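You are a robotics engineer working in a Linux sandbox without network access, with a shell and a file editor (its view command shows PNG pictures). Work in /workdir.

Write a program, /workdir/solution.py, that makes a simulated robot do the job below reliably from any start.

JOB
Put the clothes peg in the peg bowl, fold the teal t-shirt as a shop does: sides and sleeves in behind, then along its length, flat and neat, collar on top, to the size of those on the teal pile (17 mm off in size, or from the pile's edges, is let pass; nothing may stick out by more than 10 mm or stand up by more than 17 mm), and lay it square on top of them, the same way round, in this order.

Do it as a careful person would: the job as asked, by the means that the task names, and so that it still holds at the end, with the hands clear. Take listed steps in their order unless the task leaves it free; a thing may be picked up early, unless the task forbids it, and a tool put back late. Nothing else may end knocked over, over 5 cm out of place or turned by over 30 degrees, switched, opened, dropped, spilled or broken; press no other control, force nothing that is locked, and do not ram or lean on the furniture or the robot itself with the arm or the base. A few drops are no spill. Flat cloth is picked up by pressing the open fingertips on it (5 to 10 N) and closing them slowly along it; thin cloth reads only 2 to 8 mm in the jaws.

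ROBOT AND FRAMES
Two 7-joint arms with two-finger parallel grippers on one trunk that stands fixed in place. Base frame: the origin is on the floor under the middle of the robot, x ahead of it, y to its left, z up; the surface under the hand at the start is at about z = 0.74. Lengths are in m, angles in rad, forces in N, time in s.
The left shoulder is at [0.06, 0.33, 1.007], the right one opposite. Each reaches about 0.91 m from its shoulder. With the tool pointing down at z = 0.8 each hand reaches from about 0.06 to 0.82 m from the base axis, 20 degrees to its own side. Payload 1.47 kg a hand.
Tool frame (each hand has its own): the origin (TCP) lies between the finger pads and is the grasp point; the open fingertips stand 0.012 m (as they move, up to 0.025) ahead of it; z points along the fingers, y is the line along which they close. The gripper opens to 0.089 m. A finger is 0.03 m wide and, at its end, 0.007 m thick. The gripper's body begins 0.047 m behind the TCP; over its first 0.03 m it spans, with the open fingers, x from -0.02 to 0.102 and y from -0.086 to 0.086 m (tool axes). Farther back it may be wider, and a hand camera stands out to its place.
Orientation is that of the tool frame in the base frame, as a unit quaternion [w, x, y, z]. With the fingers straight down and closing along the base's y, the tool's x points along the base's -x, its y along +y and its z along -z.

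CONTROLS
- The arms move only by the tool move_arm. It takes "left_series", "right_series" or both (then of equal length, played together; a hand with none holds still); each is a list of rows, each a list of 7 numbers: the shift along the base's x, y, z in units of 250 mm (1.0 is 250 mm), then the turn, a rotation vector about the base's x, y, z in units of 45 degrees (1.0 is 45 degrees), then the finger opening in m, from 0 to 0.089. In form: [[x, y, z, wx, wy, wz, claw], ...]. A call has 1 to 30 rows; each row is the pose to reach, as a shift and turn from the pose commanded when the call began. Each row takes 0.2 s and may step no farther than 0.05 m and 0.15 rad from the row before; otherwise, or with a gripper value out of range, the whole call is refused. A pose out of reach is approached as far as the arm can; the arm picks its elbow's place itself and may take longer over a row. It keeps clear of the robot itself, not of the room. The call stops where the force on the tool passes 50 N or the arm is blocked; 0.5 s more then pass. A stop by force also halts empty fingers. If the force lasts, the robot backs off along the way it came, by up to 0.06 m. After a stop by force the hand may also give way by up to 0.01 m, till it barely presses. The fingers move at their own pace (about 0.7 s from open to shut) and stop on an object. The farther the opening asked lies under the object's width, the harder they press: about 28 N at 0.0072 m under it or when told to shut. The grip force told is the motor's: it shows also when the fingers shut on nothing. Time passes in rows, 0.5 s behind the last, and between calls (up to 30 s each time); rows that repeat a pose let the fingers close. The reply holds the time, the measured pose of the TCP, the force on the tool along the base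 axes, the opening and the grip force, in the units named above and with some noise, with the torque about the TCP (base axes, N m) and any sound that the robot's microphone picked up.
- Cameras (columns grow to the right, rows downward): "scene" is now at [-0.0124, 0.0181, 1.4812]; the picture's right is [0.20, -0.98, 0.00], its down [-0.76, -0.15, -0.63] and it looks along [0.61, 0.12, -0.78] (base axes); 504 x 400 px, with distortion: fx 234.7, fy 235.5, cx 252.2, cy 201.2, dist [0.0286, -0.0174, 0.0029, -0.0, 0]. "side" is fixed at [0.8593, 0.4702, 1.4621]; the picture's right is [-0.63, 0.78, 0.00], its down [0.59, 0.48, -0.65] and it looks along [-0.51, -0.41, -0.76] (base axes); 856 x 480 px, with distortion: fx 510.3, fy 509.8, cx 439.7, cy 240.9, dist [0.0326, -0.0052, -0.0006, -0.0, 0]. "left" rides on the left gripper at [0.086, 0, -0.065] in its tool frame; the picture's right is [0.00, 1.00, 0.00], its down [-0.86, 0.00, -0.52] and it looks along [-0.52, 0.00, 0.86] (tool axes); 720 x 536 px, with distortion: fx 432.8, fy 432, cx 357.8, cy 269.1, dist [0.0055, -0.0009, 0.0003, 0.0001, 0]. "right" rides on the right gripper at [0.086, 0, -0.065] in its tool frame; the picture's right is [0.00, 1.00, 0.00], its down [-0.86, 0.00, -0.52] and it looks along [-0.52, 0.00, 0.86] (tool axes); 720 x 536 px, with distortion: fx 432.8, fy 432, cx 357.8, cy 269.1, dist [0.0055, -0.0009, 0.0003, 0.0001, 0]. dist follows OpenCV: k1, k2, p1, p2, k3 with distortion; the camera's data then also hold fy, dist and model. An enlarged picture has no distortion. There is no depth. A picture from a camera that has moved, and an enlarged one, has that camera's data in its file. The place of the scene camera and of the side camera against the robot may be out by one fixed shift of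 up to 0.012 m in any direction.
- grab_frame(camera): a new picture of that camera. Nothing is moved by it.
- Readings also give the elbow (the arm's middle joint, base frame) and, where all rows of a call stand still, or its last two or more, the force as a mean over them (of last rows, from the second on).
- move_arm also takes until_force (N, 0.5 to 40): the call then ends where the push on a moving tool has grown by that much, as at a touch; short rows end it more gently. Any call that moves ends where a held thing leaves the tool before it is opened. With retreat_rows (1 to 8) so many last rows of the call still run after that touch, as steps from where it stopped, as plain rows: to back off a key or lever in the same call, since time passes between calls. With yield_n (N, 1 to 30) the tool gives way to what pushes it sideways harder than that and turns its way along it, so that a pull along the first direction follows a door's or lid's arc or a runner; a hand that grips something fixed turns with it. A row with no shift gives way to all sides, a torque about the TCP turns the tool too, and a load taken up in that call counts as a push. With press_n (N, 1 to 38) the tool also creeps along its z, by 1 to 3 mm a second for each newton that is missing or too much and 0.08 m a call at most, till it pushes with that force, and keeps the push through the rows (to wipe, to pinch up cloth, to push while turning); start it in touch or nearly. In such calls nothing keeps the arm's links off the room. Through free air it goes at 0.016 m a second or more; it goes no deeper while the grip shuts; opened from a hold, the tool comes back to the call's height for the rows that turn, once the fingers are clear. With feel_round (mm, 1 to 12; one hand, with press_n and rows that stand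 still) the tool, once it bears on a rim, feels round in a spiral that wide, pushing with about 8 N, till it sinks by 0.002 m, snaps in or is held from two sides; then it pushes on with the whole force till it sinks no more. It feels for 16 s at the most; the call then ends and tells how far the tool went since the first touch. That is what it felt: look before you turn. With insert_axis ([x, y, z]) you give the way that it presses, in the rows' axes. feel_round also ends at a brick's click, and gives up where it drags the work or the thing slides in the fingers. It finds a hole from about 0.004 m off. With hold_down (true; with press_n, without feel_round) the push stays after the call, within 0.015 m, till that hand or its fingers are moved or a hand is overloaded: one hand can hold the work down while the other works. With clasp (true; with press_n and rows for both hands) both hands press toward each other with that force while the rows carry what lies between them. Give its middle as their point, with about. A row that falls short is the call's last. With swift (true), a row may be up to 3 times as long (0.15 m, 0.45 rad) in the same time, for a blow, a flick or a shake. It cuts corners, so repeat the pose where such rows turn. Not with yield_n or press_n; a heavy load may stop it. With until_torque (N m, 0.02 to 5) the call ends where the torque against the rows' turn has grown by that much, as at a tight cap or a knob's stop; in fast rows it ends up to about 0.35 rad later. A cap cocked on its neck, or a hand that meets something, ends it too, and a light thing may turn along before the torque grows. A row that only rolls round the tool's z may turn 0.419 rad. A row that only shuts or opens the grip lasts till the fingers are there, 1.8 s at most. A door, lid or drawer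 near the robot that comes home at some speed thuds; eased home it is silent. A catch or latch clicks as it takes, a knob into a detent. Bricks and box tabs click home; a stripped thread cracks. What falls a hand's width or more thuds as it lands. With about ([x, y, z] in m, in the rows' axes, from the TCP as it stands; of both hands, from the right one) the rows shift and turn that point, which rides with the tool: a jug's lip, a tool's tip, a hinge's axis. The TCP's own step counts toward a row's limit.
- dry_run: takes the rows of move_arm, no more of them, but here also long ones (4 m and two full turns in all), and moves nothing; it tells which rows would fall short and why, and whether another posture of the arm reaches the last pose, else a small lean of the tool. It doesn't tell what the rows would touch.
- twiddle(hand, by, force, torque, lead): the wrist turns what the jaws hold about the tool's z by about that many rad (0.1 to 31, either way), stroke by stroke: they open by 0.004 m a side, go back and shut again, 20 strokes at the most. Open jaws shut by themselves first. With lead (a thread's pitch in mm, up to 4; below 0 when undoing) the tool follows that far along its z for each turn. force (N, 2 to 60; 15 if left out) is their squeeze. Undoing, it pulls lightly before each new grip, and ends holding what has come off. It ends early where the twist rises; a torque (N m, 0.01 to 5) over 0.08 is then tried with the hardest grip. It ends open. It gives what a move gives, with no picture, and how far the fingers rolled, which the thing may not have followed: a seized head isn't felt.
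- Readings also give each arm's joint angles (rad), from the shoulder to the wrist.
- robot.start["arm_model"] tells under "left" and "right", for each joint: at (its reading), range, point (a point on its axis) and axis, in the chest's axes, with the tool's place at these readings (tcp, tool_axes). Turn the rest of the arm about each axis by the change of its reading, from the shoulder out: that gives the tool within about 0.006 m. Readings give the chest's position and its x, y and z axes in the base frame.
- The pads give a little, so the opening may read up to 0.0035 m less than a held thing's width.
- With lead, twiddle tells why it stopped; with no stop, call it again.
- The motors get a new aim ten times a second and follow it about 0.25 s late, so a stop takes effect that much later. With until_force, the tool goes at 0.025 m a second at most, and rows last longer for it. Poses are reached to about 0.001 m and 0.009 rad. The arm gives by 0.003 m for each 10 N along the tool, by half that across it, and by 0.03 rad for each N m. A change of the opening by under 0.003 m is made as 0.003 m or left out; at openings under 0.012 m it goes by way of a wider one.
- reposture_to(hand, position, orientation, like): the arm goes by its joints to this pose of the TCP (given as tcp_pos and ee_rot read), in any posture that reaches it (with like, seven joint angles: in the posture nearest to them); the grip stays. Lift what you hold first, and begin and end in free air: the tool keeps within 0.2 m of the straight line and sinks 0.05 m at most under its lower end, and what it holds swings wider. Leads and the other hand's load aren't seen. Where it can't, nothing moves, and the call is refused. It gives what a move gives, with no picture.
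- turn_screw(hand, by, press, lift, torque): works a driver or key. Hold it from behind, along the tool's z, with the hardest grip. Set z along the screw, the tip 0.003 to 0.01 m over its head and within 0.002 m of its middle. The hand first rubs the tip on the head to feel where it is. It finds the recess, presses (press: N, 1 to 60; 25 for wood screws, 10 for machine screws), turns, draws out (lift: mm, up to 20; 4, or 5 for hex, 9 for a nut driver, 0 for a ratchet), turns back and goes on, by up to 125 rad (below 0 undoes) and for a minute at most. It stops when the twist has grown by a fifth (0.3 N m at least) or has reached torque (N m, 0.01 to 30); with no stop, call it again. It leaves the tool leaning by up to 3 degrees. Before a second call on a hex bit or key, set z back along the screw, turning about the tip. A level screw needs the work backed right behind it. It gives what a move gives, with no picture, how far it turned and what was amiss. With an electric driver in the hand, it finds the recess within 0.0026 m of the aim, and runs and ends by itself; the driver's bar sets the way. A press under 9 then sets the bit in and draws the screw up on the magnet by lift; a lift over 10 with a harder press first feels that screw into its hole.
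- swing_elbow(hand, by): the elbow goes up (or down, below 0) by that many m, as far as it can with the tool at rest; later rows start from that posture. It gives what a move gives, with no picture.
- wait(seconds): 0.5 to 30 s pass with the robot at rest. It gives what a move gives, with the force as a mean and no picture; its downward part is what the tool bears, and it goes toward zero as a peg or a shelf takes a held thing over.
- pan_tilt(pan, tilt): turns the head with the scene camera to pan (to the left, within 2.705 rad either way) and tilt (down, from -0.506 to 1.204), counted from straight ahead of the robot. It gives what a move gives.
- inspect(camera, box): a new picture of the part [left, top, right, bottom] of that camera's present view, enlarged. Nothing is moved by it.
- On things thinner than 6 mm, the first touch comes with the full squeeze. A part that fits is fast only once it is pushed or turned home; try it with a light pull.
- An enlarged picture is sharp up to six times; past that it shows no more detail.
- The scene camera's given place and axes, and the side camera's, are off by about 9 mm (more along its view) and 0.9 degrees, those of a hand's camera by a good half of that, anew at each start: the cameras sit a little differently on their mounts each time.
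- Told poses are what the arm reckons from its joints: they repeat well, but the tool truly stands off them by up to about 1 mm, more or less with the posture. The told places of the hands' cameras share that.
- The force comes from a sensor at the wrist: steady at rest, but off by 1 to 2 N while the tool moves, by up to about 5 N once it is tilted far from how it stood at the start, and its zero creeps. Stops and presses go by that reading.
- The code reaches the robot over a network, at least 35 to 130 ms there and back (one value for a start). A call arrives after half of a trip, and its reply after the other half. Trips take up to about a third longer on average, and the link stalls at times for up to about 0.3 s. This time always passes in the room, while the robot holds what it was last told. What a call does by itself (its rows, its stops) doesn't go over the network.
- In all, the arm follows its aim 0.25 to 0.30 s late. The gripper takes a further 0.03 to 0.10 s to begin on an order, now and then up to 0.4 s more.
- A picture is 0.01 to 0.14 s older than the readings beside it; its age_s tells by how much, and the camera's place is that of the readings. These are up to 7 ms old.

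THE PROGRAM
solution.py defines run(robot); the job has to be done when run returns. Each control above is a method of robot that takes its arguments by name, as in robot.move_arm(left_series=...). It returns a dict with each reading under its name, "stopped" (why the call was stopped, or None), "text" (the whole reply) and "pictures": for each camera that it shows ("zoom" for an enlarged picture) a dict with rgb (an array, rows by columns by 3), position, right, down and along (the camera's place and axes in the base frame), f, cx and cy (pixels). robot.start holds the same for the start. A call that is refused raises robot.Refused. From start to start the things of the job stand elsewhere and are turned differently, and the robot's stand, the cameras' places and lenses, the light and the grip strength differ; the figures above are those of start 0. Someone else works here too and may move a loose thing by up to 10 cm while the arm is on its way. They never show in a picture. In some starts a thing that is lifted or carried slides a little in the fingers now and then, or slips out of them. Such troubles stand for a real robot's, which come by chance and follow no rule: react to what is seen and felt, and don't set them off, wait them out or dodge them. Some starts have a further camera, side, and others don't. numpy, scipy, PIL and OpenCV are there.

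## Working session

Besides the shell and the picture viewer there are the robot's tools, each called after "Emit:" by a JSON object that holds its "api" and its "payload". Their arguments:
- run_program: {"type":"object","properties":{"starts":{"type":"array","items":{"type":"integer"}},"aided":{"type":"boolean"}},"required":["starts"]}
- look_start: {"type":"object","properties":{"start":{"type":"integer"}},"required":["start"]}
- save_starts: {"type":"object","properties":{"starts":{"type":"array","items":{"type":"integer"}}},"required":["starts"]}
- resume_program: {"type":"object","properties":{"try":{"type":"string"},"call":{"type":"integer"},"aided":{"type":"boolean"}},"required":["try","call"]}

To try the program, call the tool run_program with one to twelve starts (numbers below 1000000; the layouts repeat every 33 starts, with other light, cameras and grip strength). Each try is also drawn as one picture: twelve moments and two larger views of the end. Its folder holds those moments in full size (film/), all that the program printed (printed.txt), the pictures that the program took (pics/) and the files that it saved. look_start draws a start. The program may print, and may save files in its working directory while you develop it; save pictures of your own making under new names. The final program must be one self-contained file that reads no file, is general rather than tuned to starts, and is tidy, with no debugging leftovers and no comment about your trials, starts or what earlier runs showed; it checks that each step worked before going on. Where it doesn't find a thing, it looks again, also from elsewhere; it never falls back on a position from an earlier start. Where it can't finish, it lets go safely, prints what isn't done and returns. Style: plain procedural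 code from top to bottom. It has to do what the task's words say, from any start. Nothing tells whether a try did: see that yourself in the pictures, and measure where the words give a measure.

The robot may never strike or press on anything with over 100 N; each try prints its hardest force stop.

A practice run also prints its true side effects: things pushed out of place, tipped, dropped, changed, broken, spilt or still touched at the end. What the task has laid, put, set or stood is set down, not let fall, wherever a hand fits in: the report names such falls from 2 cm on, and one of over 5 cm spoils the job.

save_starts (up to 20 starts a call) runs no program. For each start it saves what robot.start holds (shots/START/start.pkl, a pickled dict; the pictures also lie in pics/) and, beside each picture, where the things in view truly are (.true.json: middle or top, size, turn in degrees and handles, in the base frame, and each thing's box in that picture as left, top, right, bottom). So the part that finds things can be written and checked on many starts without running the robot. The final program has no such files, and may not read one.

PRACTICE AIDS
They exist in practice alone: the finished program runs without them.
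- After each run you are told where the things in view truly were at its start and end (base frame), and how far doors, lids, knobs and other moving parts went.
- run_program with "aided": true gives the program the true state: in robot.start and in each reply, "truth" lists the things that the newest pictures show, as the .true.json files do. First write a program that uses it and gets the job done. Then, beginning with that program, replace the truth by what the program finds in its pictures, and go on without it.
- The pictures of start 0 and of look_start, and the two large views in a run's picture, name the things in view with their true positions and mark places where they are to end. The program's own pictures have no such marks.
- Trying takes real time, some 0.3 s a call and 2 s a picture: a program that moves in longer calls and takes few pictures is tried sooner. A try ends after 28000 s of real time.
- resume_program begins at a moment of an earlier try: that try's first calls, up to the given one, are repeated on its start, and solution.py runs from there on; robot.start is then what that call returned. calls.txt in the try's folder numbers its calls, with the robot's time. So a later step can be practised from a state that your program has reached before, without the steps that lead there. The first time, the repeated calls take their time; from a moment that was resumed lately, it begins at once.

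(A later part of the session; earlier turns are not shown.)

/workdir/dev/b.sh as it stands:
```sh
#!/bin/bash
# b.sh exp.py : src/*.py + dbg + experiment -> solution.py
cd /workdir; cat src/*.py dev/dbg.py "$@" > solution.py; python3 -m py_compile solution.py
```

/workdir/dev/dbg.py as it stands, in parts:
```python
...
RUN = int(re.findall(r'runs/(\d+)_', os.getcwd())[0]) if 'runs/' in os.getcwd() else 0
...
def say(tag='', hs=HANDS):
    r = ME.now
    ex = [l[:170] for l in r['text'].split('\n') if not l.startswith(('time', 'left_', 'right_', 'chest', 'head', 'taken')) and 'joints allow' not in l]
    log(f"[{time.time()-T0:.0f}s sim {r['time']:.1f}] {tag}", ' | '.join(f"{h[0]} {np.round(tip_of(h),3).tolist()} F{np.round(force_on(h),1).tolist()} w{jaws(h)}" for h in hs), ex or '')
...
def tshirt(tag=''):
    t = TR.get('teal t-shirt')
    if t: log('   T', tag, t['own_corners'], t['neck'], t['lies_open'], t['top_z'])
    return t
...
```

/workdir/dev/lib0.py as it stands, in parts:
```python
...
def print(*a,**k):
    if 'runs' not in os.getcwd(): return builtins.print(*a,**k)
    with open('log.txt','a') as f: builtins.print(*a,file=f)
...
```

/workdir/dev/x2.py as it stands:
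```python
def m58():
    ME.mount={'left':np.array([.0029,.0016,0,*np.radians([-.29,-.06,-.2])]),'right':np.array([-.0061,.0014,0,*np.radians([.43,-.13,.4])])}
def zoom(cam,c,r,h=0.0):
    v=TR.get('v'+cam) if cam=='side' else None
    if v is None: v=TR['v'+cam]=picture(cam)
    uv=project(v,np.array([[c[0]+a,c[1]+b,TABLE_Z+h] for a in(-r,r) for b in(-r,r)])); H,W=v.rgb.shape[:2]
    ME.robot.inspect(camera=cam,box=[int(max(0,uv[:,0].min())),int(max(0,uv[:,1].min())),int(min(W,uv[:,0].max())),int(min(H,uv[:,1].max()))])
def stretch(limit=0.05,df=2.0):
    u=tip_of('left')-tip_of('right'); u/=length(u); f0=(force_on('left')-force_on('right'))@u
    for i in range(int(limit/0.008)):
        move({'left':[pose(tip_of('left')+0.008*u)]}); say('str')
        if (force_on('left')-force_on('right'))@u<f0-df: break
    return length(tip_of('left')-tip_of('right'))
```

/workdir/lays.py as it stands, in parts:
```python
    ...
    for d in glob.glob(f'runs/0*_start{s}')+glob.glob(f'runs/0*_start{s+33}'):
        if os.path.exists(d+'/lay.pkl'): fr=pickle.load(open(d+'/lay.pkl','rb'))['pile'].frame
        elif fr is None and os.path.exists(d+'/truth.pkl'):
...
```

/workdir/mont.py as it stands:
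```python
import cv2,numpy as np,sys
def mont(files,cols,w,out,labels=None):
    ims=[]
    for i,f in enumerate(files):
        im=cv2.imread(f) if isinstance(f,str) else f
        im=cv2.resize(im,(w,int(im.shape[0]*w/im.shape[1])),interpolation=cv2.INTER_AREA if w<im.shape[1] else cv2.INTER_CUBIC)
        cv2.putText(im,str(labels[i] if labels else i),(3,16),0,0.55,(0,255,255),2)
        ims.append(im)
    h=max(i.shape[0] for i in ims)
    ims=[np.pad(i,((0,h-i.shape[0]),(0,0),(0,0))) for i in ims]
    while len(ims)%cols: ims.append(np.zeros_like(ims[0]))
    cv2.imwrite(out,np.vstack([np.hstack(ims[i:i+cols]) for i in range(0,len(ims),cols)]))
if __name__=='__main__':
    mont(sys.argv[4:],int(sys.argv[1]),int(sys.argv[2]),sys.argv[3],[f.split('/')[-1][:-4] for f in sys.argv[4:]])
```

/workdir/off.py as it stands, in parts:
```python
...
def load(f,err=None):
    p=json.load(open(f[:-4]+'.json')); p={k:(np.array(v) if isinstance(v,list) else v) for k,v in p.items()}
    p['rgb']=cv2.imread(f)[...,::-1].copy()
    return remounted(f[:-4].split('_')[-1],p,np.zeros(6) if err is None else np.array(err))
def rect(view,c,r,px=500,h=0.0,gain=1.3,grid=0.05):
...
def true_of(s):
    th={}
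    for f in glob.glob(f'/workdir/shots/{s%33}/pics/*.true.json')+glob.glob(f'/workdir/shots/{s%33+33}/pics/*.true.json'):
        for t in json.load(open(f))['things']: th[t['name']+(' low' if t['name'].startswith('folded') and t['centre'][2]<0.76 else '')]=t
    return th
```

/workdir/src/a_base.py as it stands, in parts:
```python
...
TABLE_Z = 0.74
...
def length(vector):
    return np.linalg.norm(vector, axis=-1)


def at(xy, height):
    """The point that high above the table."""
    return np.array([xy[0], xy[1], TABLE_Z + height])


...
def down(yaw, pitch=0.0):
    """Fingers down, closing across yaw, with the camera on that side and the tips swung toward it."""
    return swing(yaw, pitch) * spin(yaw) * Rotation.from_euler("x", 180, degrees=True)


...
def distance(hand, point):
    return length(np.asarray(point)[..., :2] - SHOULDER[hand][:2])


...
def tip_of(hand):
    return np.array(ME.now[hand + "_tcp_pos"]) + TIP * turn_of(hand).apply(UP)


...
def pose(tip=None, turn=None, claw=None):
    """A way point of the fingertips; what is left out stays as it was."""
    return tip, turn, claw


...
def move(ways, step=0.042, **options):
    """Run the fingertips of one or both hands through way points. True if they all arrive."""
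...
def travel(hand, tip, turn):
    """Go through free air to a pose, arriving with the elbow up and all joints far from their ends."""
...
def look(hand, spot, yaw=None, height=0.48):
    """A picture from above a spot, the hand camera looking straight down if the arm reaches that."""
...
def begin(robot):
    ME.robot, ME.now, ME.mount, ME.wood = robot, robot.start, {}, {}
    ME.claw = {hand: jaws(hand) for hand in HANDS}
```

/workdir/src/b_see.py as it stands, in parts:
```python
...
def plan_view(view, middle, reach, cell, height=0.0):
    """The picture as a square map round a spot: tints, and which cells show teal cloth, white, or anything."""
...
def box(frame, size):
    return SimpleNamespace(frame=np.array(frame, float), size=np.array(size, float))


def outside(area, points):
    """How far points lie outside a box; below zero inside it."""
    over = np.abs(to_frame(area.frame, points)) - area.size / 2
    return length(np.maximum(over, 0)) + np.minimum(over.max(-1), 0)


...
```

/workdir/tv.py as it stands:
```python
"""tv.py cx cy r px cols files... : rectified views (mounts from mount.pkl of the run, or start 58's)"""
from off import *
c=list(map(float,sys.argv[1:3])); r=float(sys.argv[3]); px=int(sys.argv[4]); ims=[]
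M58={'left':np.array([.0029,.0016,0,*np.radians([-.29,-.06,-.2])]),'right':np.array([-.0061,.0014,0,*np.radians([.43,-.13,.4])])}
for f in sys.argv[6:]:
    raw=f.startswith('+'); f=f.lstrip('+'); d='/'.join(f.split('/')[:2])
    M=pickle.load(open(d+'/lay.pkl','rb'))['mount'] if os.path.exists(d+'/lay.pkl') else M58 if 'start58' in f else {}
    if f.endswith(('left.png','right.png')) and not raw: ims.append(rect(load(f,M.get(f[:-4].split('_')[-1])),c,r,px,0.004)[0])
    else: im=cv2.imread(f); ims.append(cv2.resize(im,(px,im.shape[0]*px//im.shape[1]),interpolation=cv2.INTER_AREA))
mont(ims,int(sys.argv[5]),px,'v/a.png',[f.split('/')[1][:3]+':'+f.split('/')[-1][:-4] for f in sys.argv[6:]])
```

View /workdir/v/a.png

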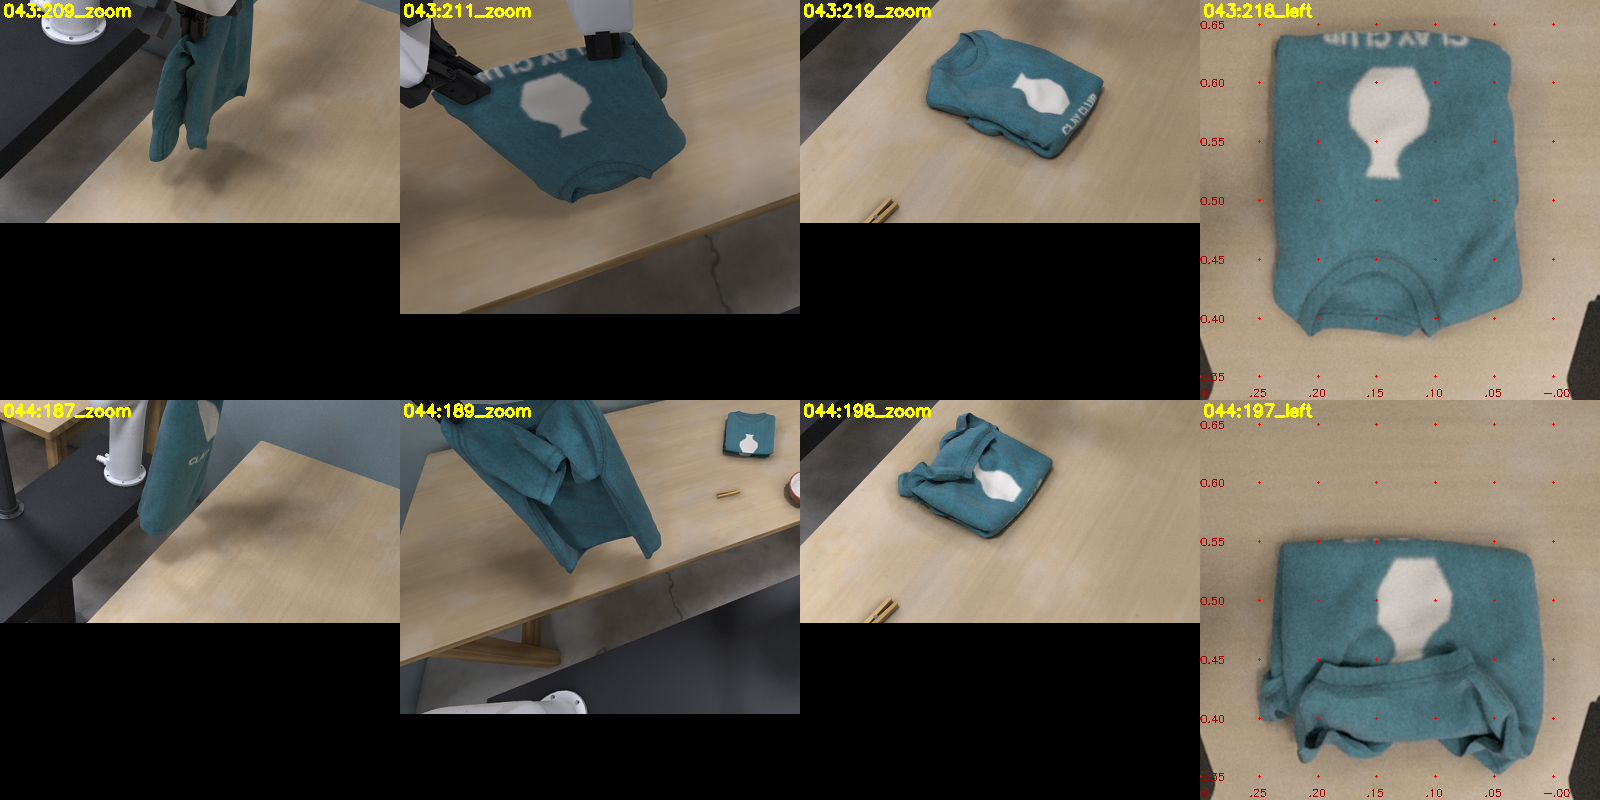

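```bash
cd /workdir
cat > dev/x6.py <<'E'
def slide(h,c,yaw,d,dyaw,press,claw=0.085):
    T=down(yaw); travel(h,at(c,0.15),T); move({h:[pose(at(c,0.05),T,claw)]})
    move({h:[pose(at(c,-0.01))]},step=0.01,until_force=press); say('touch',[h]); z=tip_of(h)[2]-TABLE_Z
    move({h:[pose(at(c+d,z),down(yaw+dyaw))]},step=0.012); say('slid',[h])
    move({h:[pose(at(c+d,0.08))]})
def run(robot):
    begin(robot); m58(); V=RUN-45; h='left'; c=np.array([0.52,0.133])
    slide(h,c,0,np.array([0,0.06]),0,2.5); look(h,c+[0,0.04],0,0.38); tshirt(); c=c+[0,0.06]
    slide(h,c,90,np.array([0.05,0]),0,2.5); look(h,c+[0.03,0],0,0.38); tshirt(); c=c+[0.05,0]
    slide(h,c,45,np.array([0,0]),-90,2.5); look(h,c,0,0.38); tshirt(); zoom('side',c,0.17)
E
dev/b.sh dev/x2.py dev/x5.py dev/x6.py
```

```text
(no output)
```

Emit:
{"api": "resume_program", "payload": {"try": "043_start58", "call": 175, "aided": true}}

```text
start 58: the program ran to its end; ended at 305 s after 26 calls; force stops 0; side effects: none; picture: runs/045_start58/film.png
truly, at the start (base frame, m): clothes peg middle [0.476, -0.195, 0.746], turned -96.0 degrees; peg bowl middle [0.387, -0.428, 0.763], turned 103.0 degrees; teal t-shirt middle [0.549, 0.022, 0.766], its own corners (two of the hem, then the upper outer ends) [[0.564, 0.011, 0.741], [0.546, 0.075, 0.741], [0.534, 0.116, 0.745], [0.594, -0.066, 0.741]], the middle of its top edge [0.577, 0.133, 0.741], 24% lying open
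truly, at the end (base frame, m): clothes peg middle [0.476, -0.195, 0.746], turned -96.0 degrees; peg bowl middle [0.387, -0.428, 0.763], turned 103.0 degrees; teal t-shirt middle [0.569, 0.187, 0.753], its own corners (two of the hem, then the upper outer ends) [[0.501, 0.218, 0.741], [0.621, 0.219, 0.741], [0.625, 0.236, 0.749], [0.564, 0.254, 0.742]], the middle of its top edge [0.567, 0.33, 0.742], 33% lying open
```

```bash
cd /workdir && for r in 045; do cat runs/${r}_start58/log.txt| cut -c1-130; done; python3 tv.py 0.55 0.18 0.18 400 4 $(for r in 045; do ls runs/${r}_start58/pics/*_left.png | sort | tail -3;  ls runs/${r}_start58/pics/*_zoom.png | sort | tail -1; done)
```

```text
[179s sim 272.0] touch l [0.521, 0.133, 0.744] F[-0.3, 0.0, 1.6] w0.0848 ["stopped in row 7 (left hand): the force on the tool cha
[188s sim 273.8] slid l [0.519, 0.193, 0.744] F[-0.1, -0.7, 1.7] w0.0848 
   T  [[0.481, 0.13, 0.741], [0.503, 0.244, 0.741], [0.486, 0.25, 0.751], [0.464, 0.196, 0.745]] [0.387, 0.207, 0.742] 0.33 0.782
[207s sim 284.2] touch l [0.52, 0.193, 0.737] F[-0.6, 0.4, 1.7] w0.0848 ["stopped in row 6 (left hand): the force on the tool chan
[216s sim 285.8] slid l [0.569, 0.193, 0.736] F[-0.6, 0.1, 1.9] w0.0848 
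   T  [[0.526, 0.129, 0.741], [0.549, 0.244, 0.741], [0.532, 0.25, 0.75], [0.509, 0.195, 0.742]] [0.433, 0.206, 0.742] 0.33 0.782
[233s sim 295.8] touch l [0.57, 0.193, 0.74] F[-0.2, 0.5, 1.2] w0.0848 ["stopped in row 7 (left hand): the force on the tool chang
[251s sim 299.7] slid l [0.57, 0.193, 0.739] F[0.0, 0.6, 2.1] w0.0848 
   T  [[0.501, 0.218, 0.741], [0.621, 0.219, 0.741], [0.625, 0.236, 0.749], [0.564, 0.254, 0.742]] [0.567, 0.33, 0.742] 0.33 0.782
```

View /workdir/v/a.png

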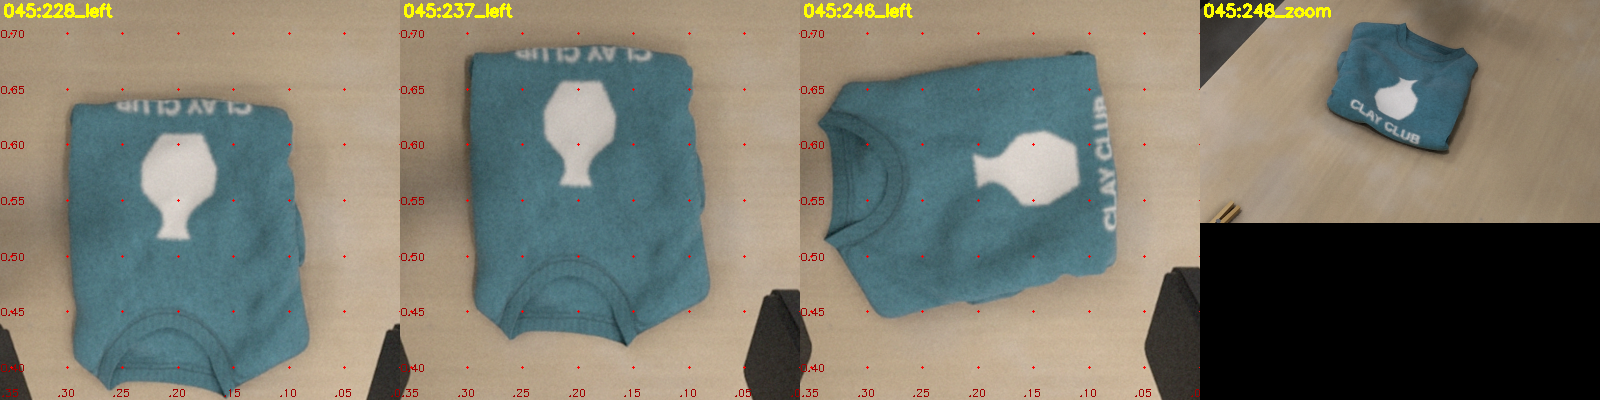

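```bash
cd /workdir
cat > t2.py <<'E'
from off import *
L=pickle.load(open('lays.pkl','rb'))
body=np.array([[u,v] for u in np.linspace(0,0.43,10) for v in(-0.16,0,0.16)]+[[0.45,0.05],[0.45,-0.05]])
slv=np.array([[0.30,0.245],[0.30,-0.245],[0.23,0.19],[0.23,-0.19],[0.38,0.21],[0.38,-0.21]])
ims=[]
for s,l in L.items():
    T=l['table']; T=box(T.frame+[0.01,0,0],T.size-[0.02,0]); P=box(l['pile'],[0.23,0.19]); best=None
    X,Y,A=np.meshgrid(np.arange(0.15,0.95,0.01),np.arange(-0.5,0.9,0.01),np.arange(-120,121,7.5),indexing='ij'); F=np.stack([X.ravel(),Y.ravel(),A.ravel()],1)
    c,sn=np.cos(np.radians(F[:,2]))[:,None],np.sin(np.radians(F[:,2]))[:,None]
    W=lambda p:np.stack([F[:,:1]+c*p[:,0]-sn*p[:,1],F[:,1:2]+sn*p[:,0]+c*p[:,1]],-1)
    ends=np.array([[0,0.145],[0.45,0.145]]); 
    dl=distance('left',W(ends)); dr=distance('right',W(ends*[1,-1]))
    cost=np.maximum.reduce([dl[:,1],dr[:,1],dl[:,0]+0.12,dr[:,0]+0.12]); k=(cost<1.0)&(dl[:,0]>0.2)&(dr[:,0]>0.2)
    F,c,sn,cost=F[k],c[k],sn[k],cost[k]; out=[]
    for sl in (0.01,-0.05):
        ok=np.ones(len(F),bool)
        for p,m in((body,0.02),(slv,sl)):
            w=W(p); ok&=(outside(P,w).min(1)>m)&(length(w-l['bowl']).min(1)>0.063+max(m,0.0))&(outside(T,w).max(1)<(-0.012 if m==0.02 else 0.03))
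        i=np.argmin(np.where(ok,cost,9)); out.append(f"{cost[i]:.2f} {F[i].round(2).tolist()}" if ok[i] else 'none')
    print(s,*out,sep='  ')
E
python3 t2.py
```

```text
0  0.89 [0.48, 0.37, -22.5]  0.88 [0.46, 0.3, -15.0]
1  0.78 [0.37, 0.0, 0.0]  0.78 [0.37, 0.0, 0.0]
2  0.87 [0.44, -0.03, 7.5]  0.86 [0.43, -0.03, 7.5]
3  0.86 [0.35, 0.51, -22.5]  0.83 [0.38, 0.46, -22.5]
4  0.84 [0.41, 0.42, -22.5]  0.83 [0.41, 0.4, -22.5]
5  0.88 [0.46, 0.41, -22.5]  0.87 [0.44, 0.32, -15.0]
6  0.86 [0.45, 0.15, -7.5]  0.86 [0.45, 0.14, -7.5]
7  0.89 [0.4, 0.52, -22.5]  0.86 [0.4, 0.48, -22.5]
8  0.97 [0.47, 0.56, -22.5]  0.94 [0.47, 0.52, -22.5]
9  0.89 [0.4, 0.52, -22.5]  0.89 [0.4, 0.52, -22.5]
10  0.86 [0.45, 0.37, -22.5]  0.85 [0.43, 0.29, -15.0]
11  0.73 [0.3, 0.39, -22.5]  0.70 [0.29, 0.36, -22.5]
12  none  none
13  0.74 [0.32, 0.15, -7.5]  0.73 [0.3, 0.06, 0.0]
14  0.81 [0.35, 0.45, -22.5]  0.75 [0.31, 0.4, -22.5]
15  0.80 [0.39, 0.01, 0.0]  0.80 [0.39, 0.0, 0.0]
16  0.87 [0.44, 0.44, -22.5]  0.87 [0.44, 0.44, -22.5]
17  0.82 [0.37, 0.45, -22.5]  0.79 [0.37, 0.4, -22.5]
18  0.87 [0.41, 0.47, -22.5]  0.87 [0.41, 0.47, -22.5]
19  0.82 [0.36, 0.46, -22.5]  0.80 [0.36, 0.43, -22.5]
20  0.87 [0.46, 0.38, -22.5]  0.86 [0.44, 0.3, -15.0]
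21  0.83 [0.35, 0.47, -22.5]  0.82 [0.35, 0.46, -22.5]
22  0.92 [0.27, 0.59, -15.0]  0.86 [0.27, 0.53, -15.0]
23  0.98 [0.52, 0.09, 7.5]  0.98 [0.52, 0.09, 7.5]
24  0.79 [0.37, 0.28, -15.0]  0.78 [0.37, 0.26, -15.0]
25  0.75 [0.33, 0.03, 0.0]  0.74 [0.33, 0.0, 0.0]
26  0.76 [0.35, 0.37, -22.5]  0.75 [0.33, 0.27, -15.0]
27  0.83 [0.4, 0.19, -7.5]  0.81 [0.4, 0.14, -7.5]
28  0.80 [0.39, 0.37, -22.5]  0.78 [0.37, 0.26, -15.0]
29  0.74 [0.33, 0.25, -15.0]  0.74 [0.31, 0.17, -7.5]
30  0.84 [0.43, 0.37, -22.5]  0.82 [0.41, 0.27, -15.0]
31  0.83 [0.38, 0.45, -22.5]  0.81 [0.38, 0.41, -22.5]
32  0.74 [0.29, 0.4, -22.5]  0.74 [0.29, 0.4, -22.5]
```

```bash
cd /workdir && cat dev/e3.py dev/e4.py dev/e5.py | cut -c1-220; ls runs/012_start58/pics | grep png | tr '\n' ' '
```

```text
def run(robot):
    init(robot); say('start')
    C=[0.54,0.07]
    view('left',C)
    fold('left',(0.622,0.292),-65,(0.622,0.035),turn=-50); view('left',C); snap('side')
    fold('left',(0.365,0.22),-90,(0.365,0.107)); view('left',C); snap('side')
def run(robot):
    init(robot); t=shirt()
    f,ang=heap_frame()
    k={0.593:0,0.513:1,0.569:2,0.588:3}[t['centre'][0]]
    g=f([(0.682,0.241),(0.494,0.388),(0.474,0.277),(0.635,0.205)][k]); c=np.array(t['centre'][:2])
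    yaw=np.degrees(np.arctan2(*(g-c)[::-1])); yaw=(yaw+90)%180-90
    print(k,g,yaw)
    repost('left',[0.45,0.35,1.05],down(0)); repost('right',[0.35,-0.3,1.05],down(0))
    go(right=([0.42,-0.22,1.08],down(90,115)))
    pinch('left',g,yaw,0.04); snap('left')
    go(left=[([g[0],g[1],0.95],),([0.45,0.22,1.30],down(0,30))]); say('lift'); snap('right'); shirt()
    for a in (-60,-120,60):
        go(left=(None,down(0,30)*Rot.from_euler('z',a,degrees=True)),turn=0.4); snap('right'); shirt()
def run(robot):
    init(robot); t=shirt(); V=START//33
    f,ang=heap_frame()
    g=f((0.494,0.388)); c=np.array(t['centre'][:2])
    yaw=np.degrees(np.arctan2(*(g-c)[::-1])); yaw=(yaw+90)%180-90
    if V%2: yaw=yaw+90 if yaw<0 else yaw-90
    repost('left',[0.45,0.35,1.05],down(0)); repost('right',[0.35,-0.3,1.05],down(0))
    go(right=([0.45,-0.25,1.0],down(90,115),0.06))
    pinch2({'left':(g,yaw,0,0.04)})
    go(left=[([g[0],g[1],0.95],),([0.45,0.15,1.33],down(-30,40))]); say('lift'); snap('right'); t=shirt()
    hem=np.array(t['own_corners'][:2]); k=int(np.argmin(hem[:,2])); c=hem[k]
    go(right=(c+[0,-0.09,0.0],down(90,90),0.06)); snap('right'); t=shirt(); c=np.array(t['own_corners'][k])
    go(right=(c+[0,-0.005,0.008],None),step=0.03); snap('right')
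    go(right=(None,None,0)); say('shut'); snap('right'); t=shirt()
    go(left=([0.6,0.28,1.12],down(-40,45)),right=([0.6,-0.10,1.12],down(40,45))); say('up'); snap('scene'); t=shirt()
    f0=force('left')[1]-force('right')[1]
    for i in range(6):
        go(left=(pos('left')+[0,0.015,0],)); say('str')
        if force('left')[1]-force('right')[1]<f0-2.5: break
    snap('scene'); t=shirt()
    yl=pos('left')[1]-0.01; yr=-0.10
    go(left=[([x,yl,z],) for x,z in ((0.6,1.04),(0.5,0.88),(0.40,0.79),(0.34,0.775))],right=[([x,yr,z],) for x,z in ((0.6,1.04),(0.5,0.88),(0.40,0.79),(0.34,0.775))],step=0.04); say('laid')
    go(left=(None,None,0.04),right=(None,None,0.04))
    go(left=[(pos('left')+[-0.02,0.03,0.1],),([0.55,0.1,1.2],down(0,31),0.089)],right=[(pos('right')+[-0.02,-0.03,0.1],),([0.4,-0.3,1.0],down(0,0))]); snap('left'); shirt()
034_left.png 039_left.png 
```

View /workdir/runs/012_start58/film.png

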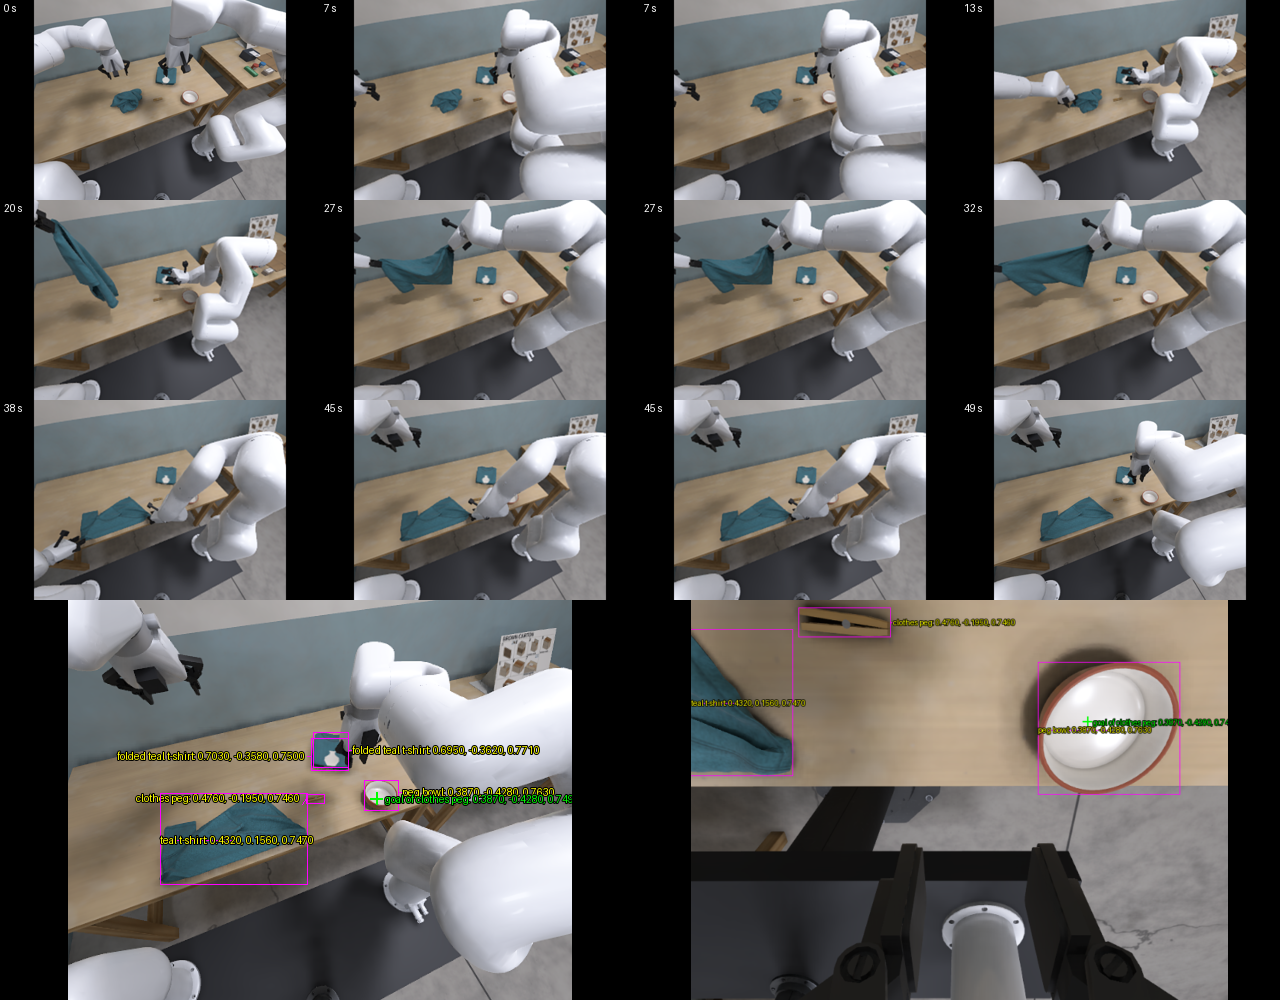

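```bash
cd /workdir && python3 - <<'E'
from off import *
ims=[rect(load('runs/012_start58/pics/034_left.png'),(0.47,0.15),0.3,500)[0]]
for s in (13,21):
    d=f'runs/027_start{s}'; M=pickle.load(open(d+'/lay.pkl','rb'))['mount']; c=true_of(s)['teal t-shirt']['centre'][:2]
    fs=sorted(glob.glob(d+'/pics/*_left.png'))
    best=max(fs[1:],key=lambda f:plan_view(load(f,M['left']),c,0.13,0.004).seen.mean()-0.3*length(load(f).place[:2]-c))
    im,f=rect(load(best,M['left']),c,0.17,500,0.01); t=true_of(s)['teal t-shirt']
    for k,p in enumerate(t['own_corners']+[t['neck']]): cv2.putText(im,'ABbaN'[k],f(p),0,0.6,(0,255,255),2); cv2.circle(im,f(p),2,(0,255,255),-1)
    ims.append(im)
mont(ims,3,500,'v/a.png')
E
```

```text
(no output)
```

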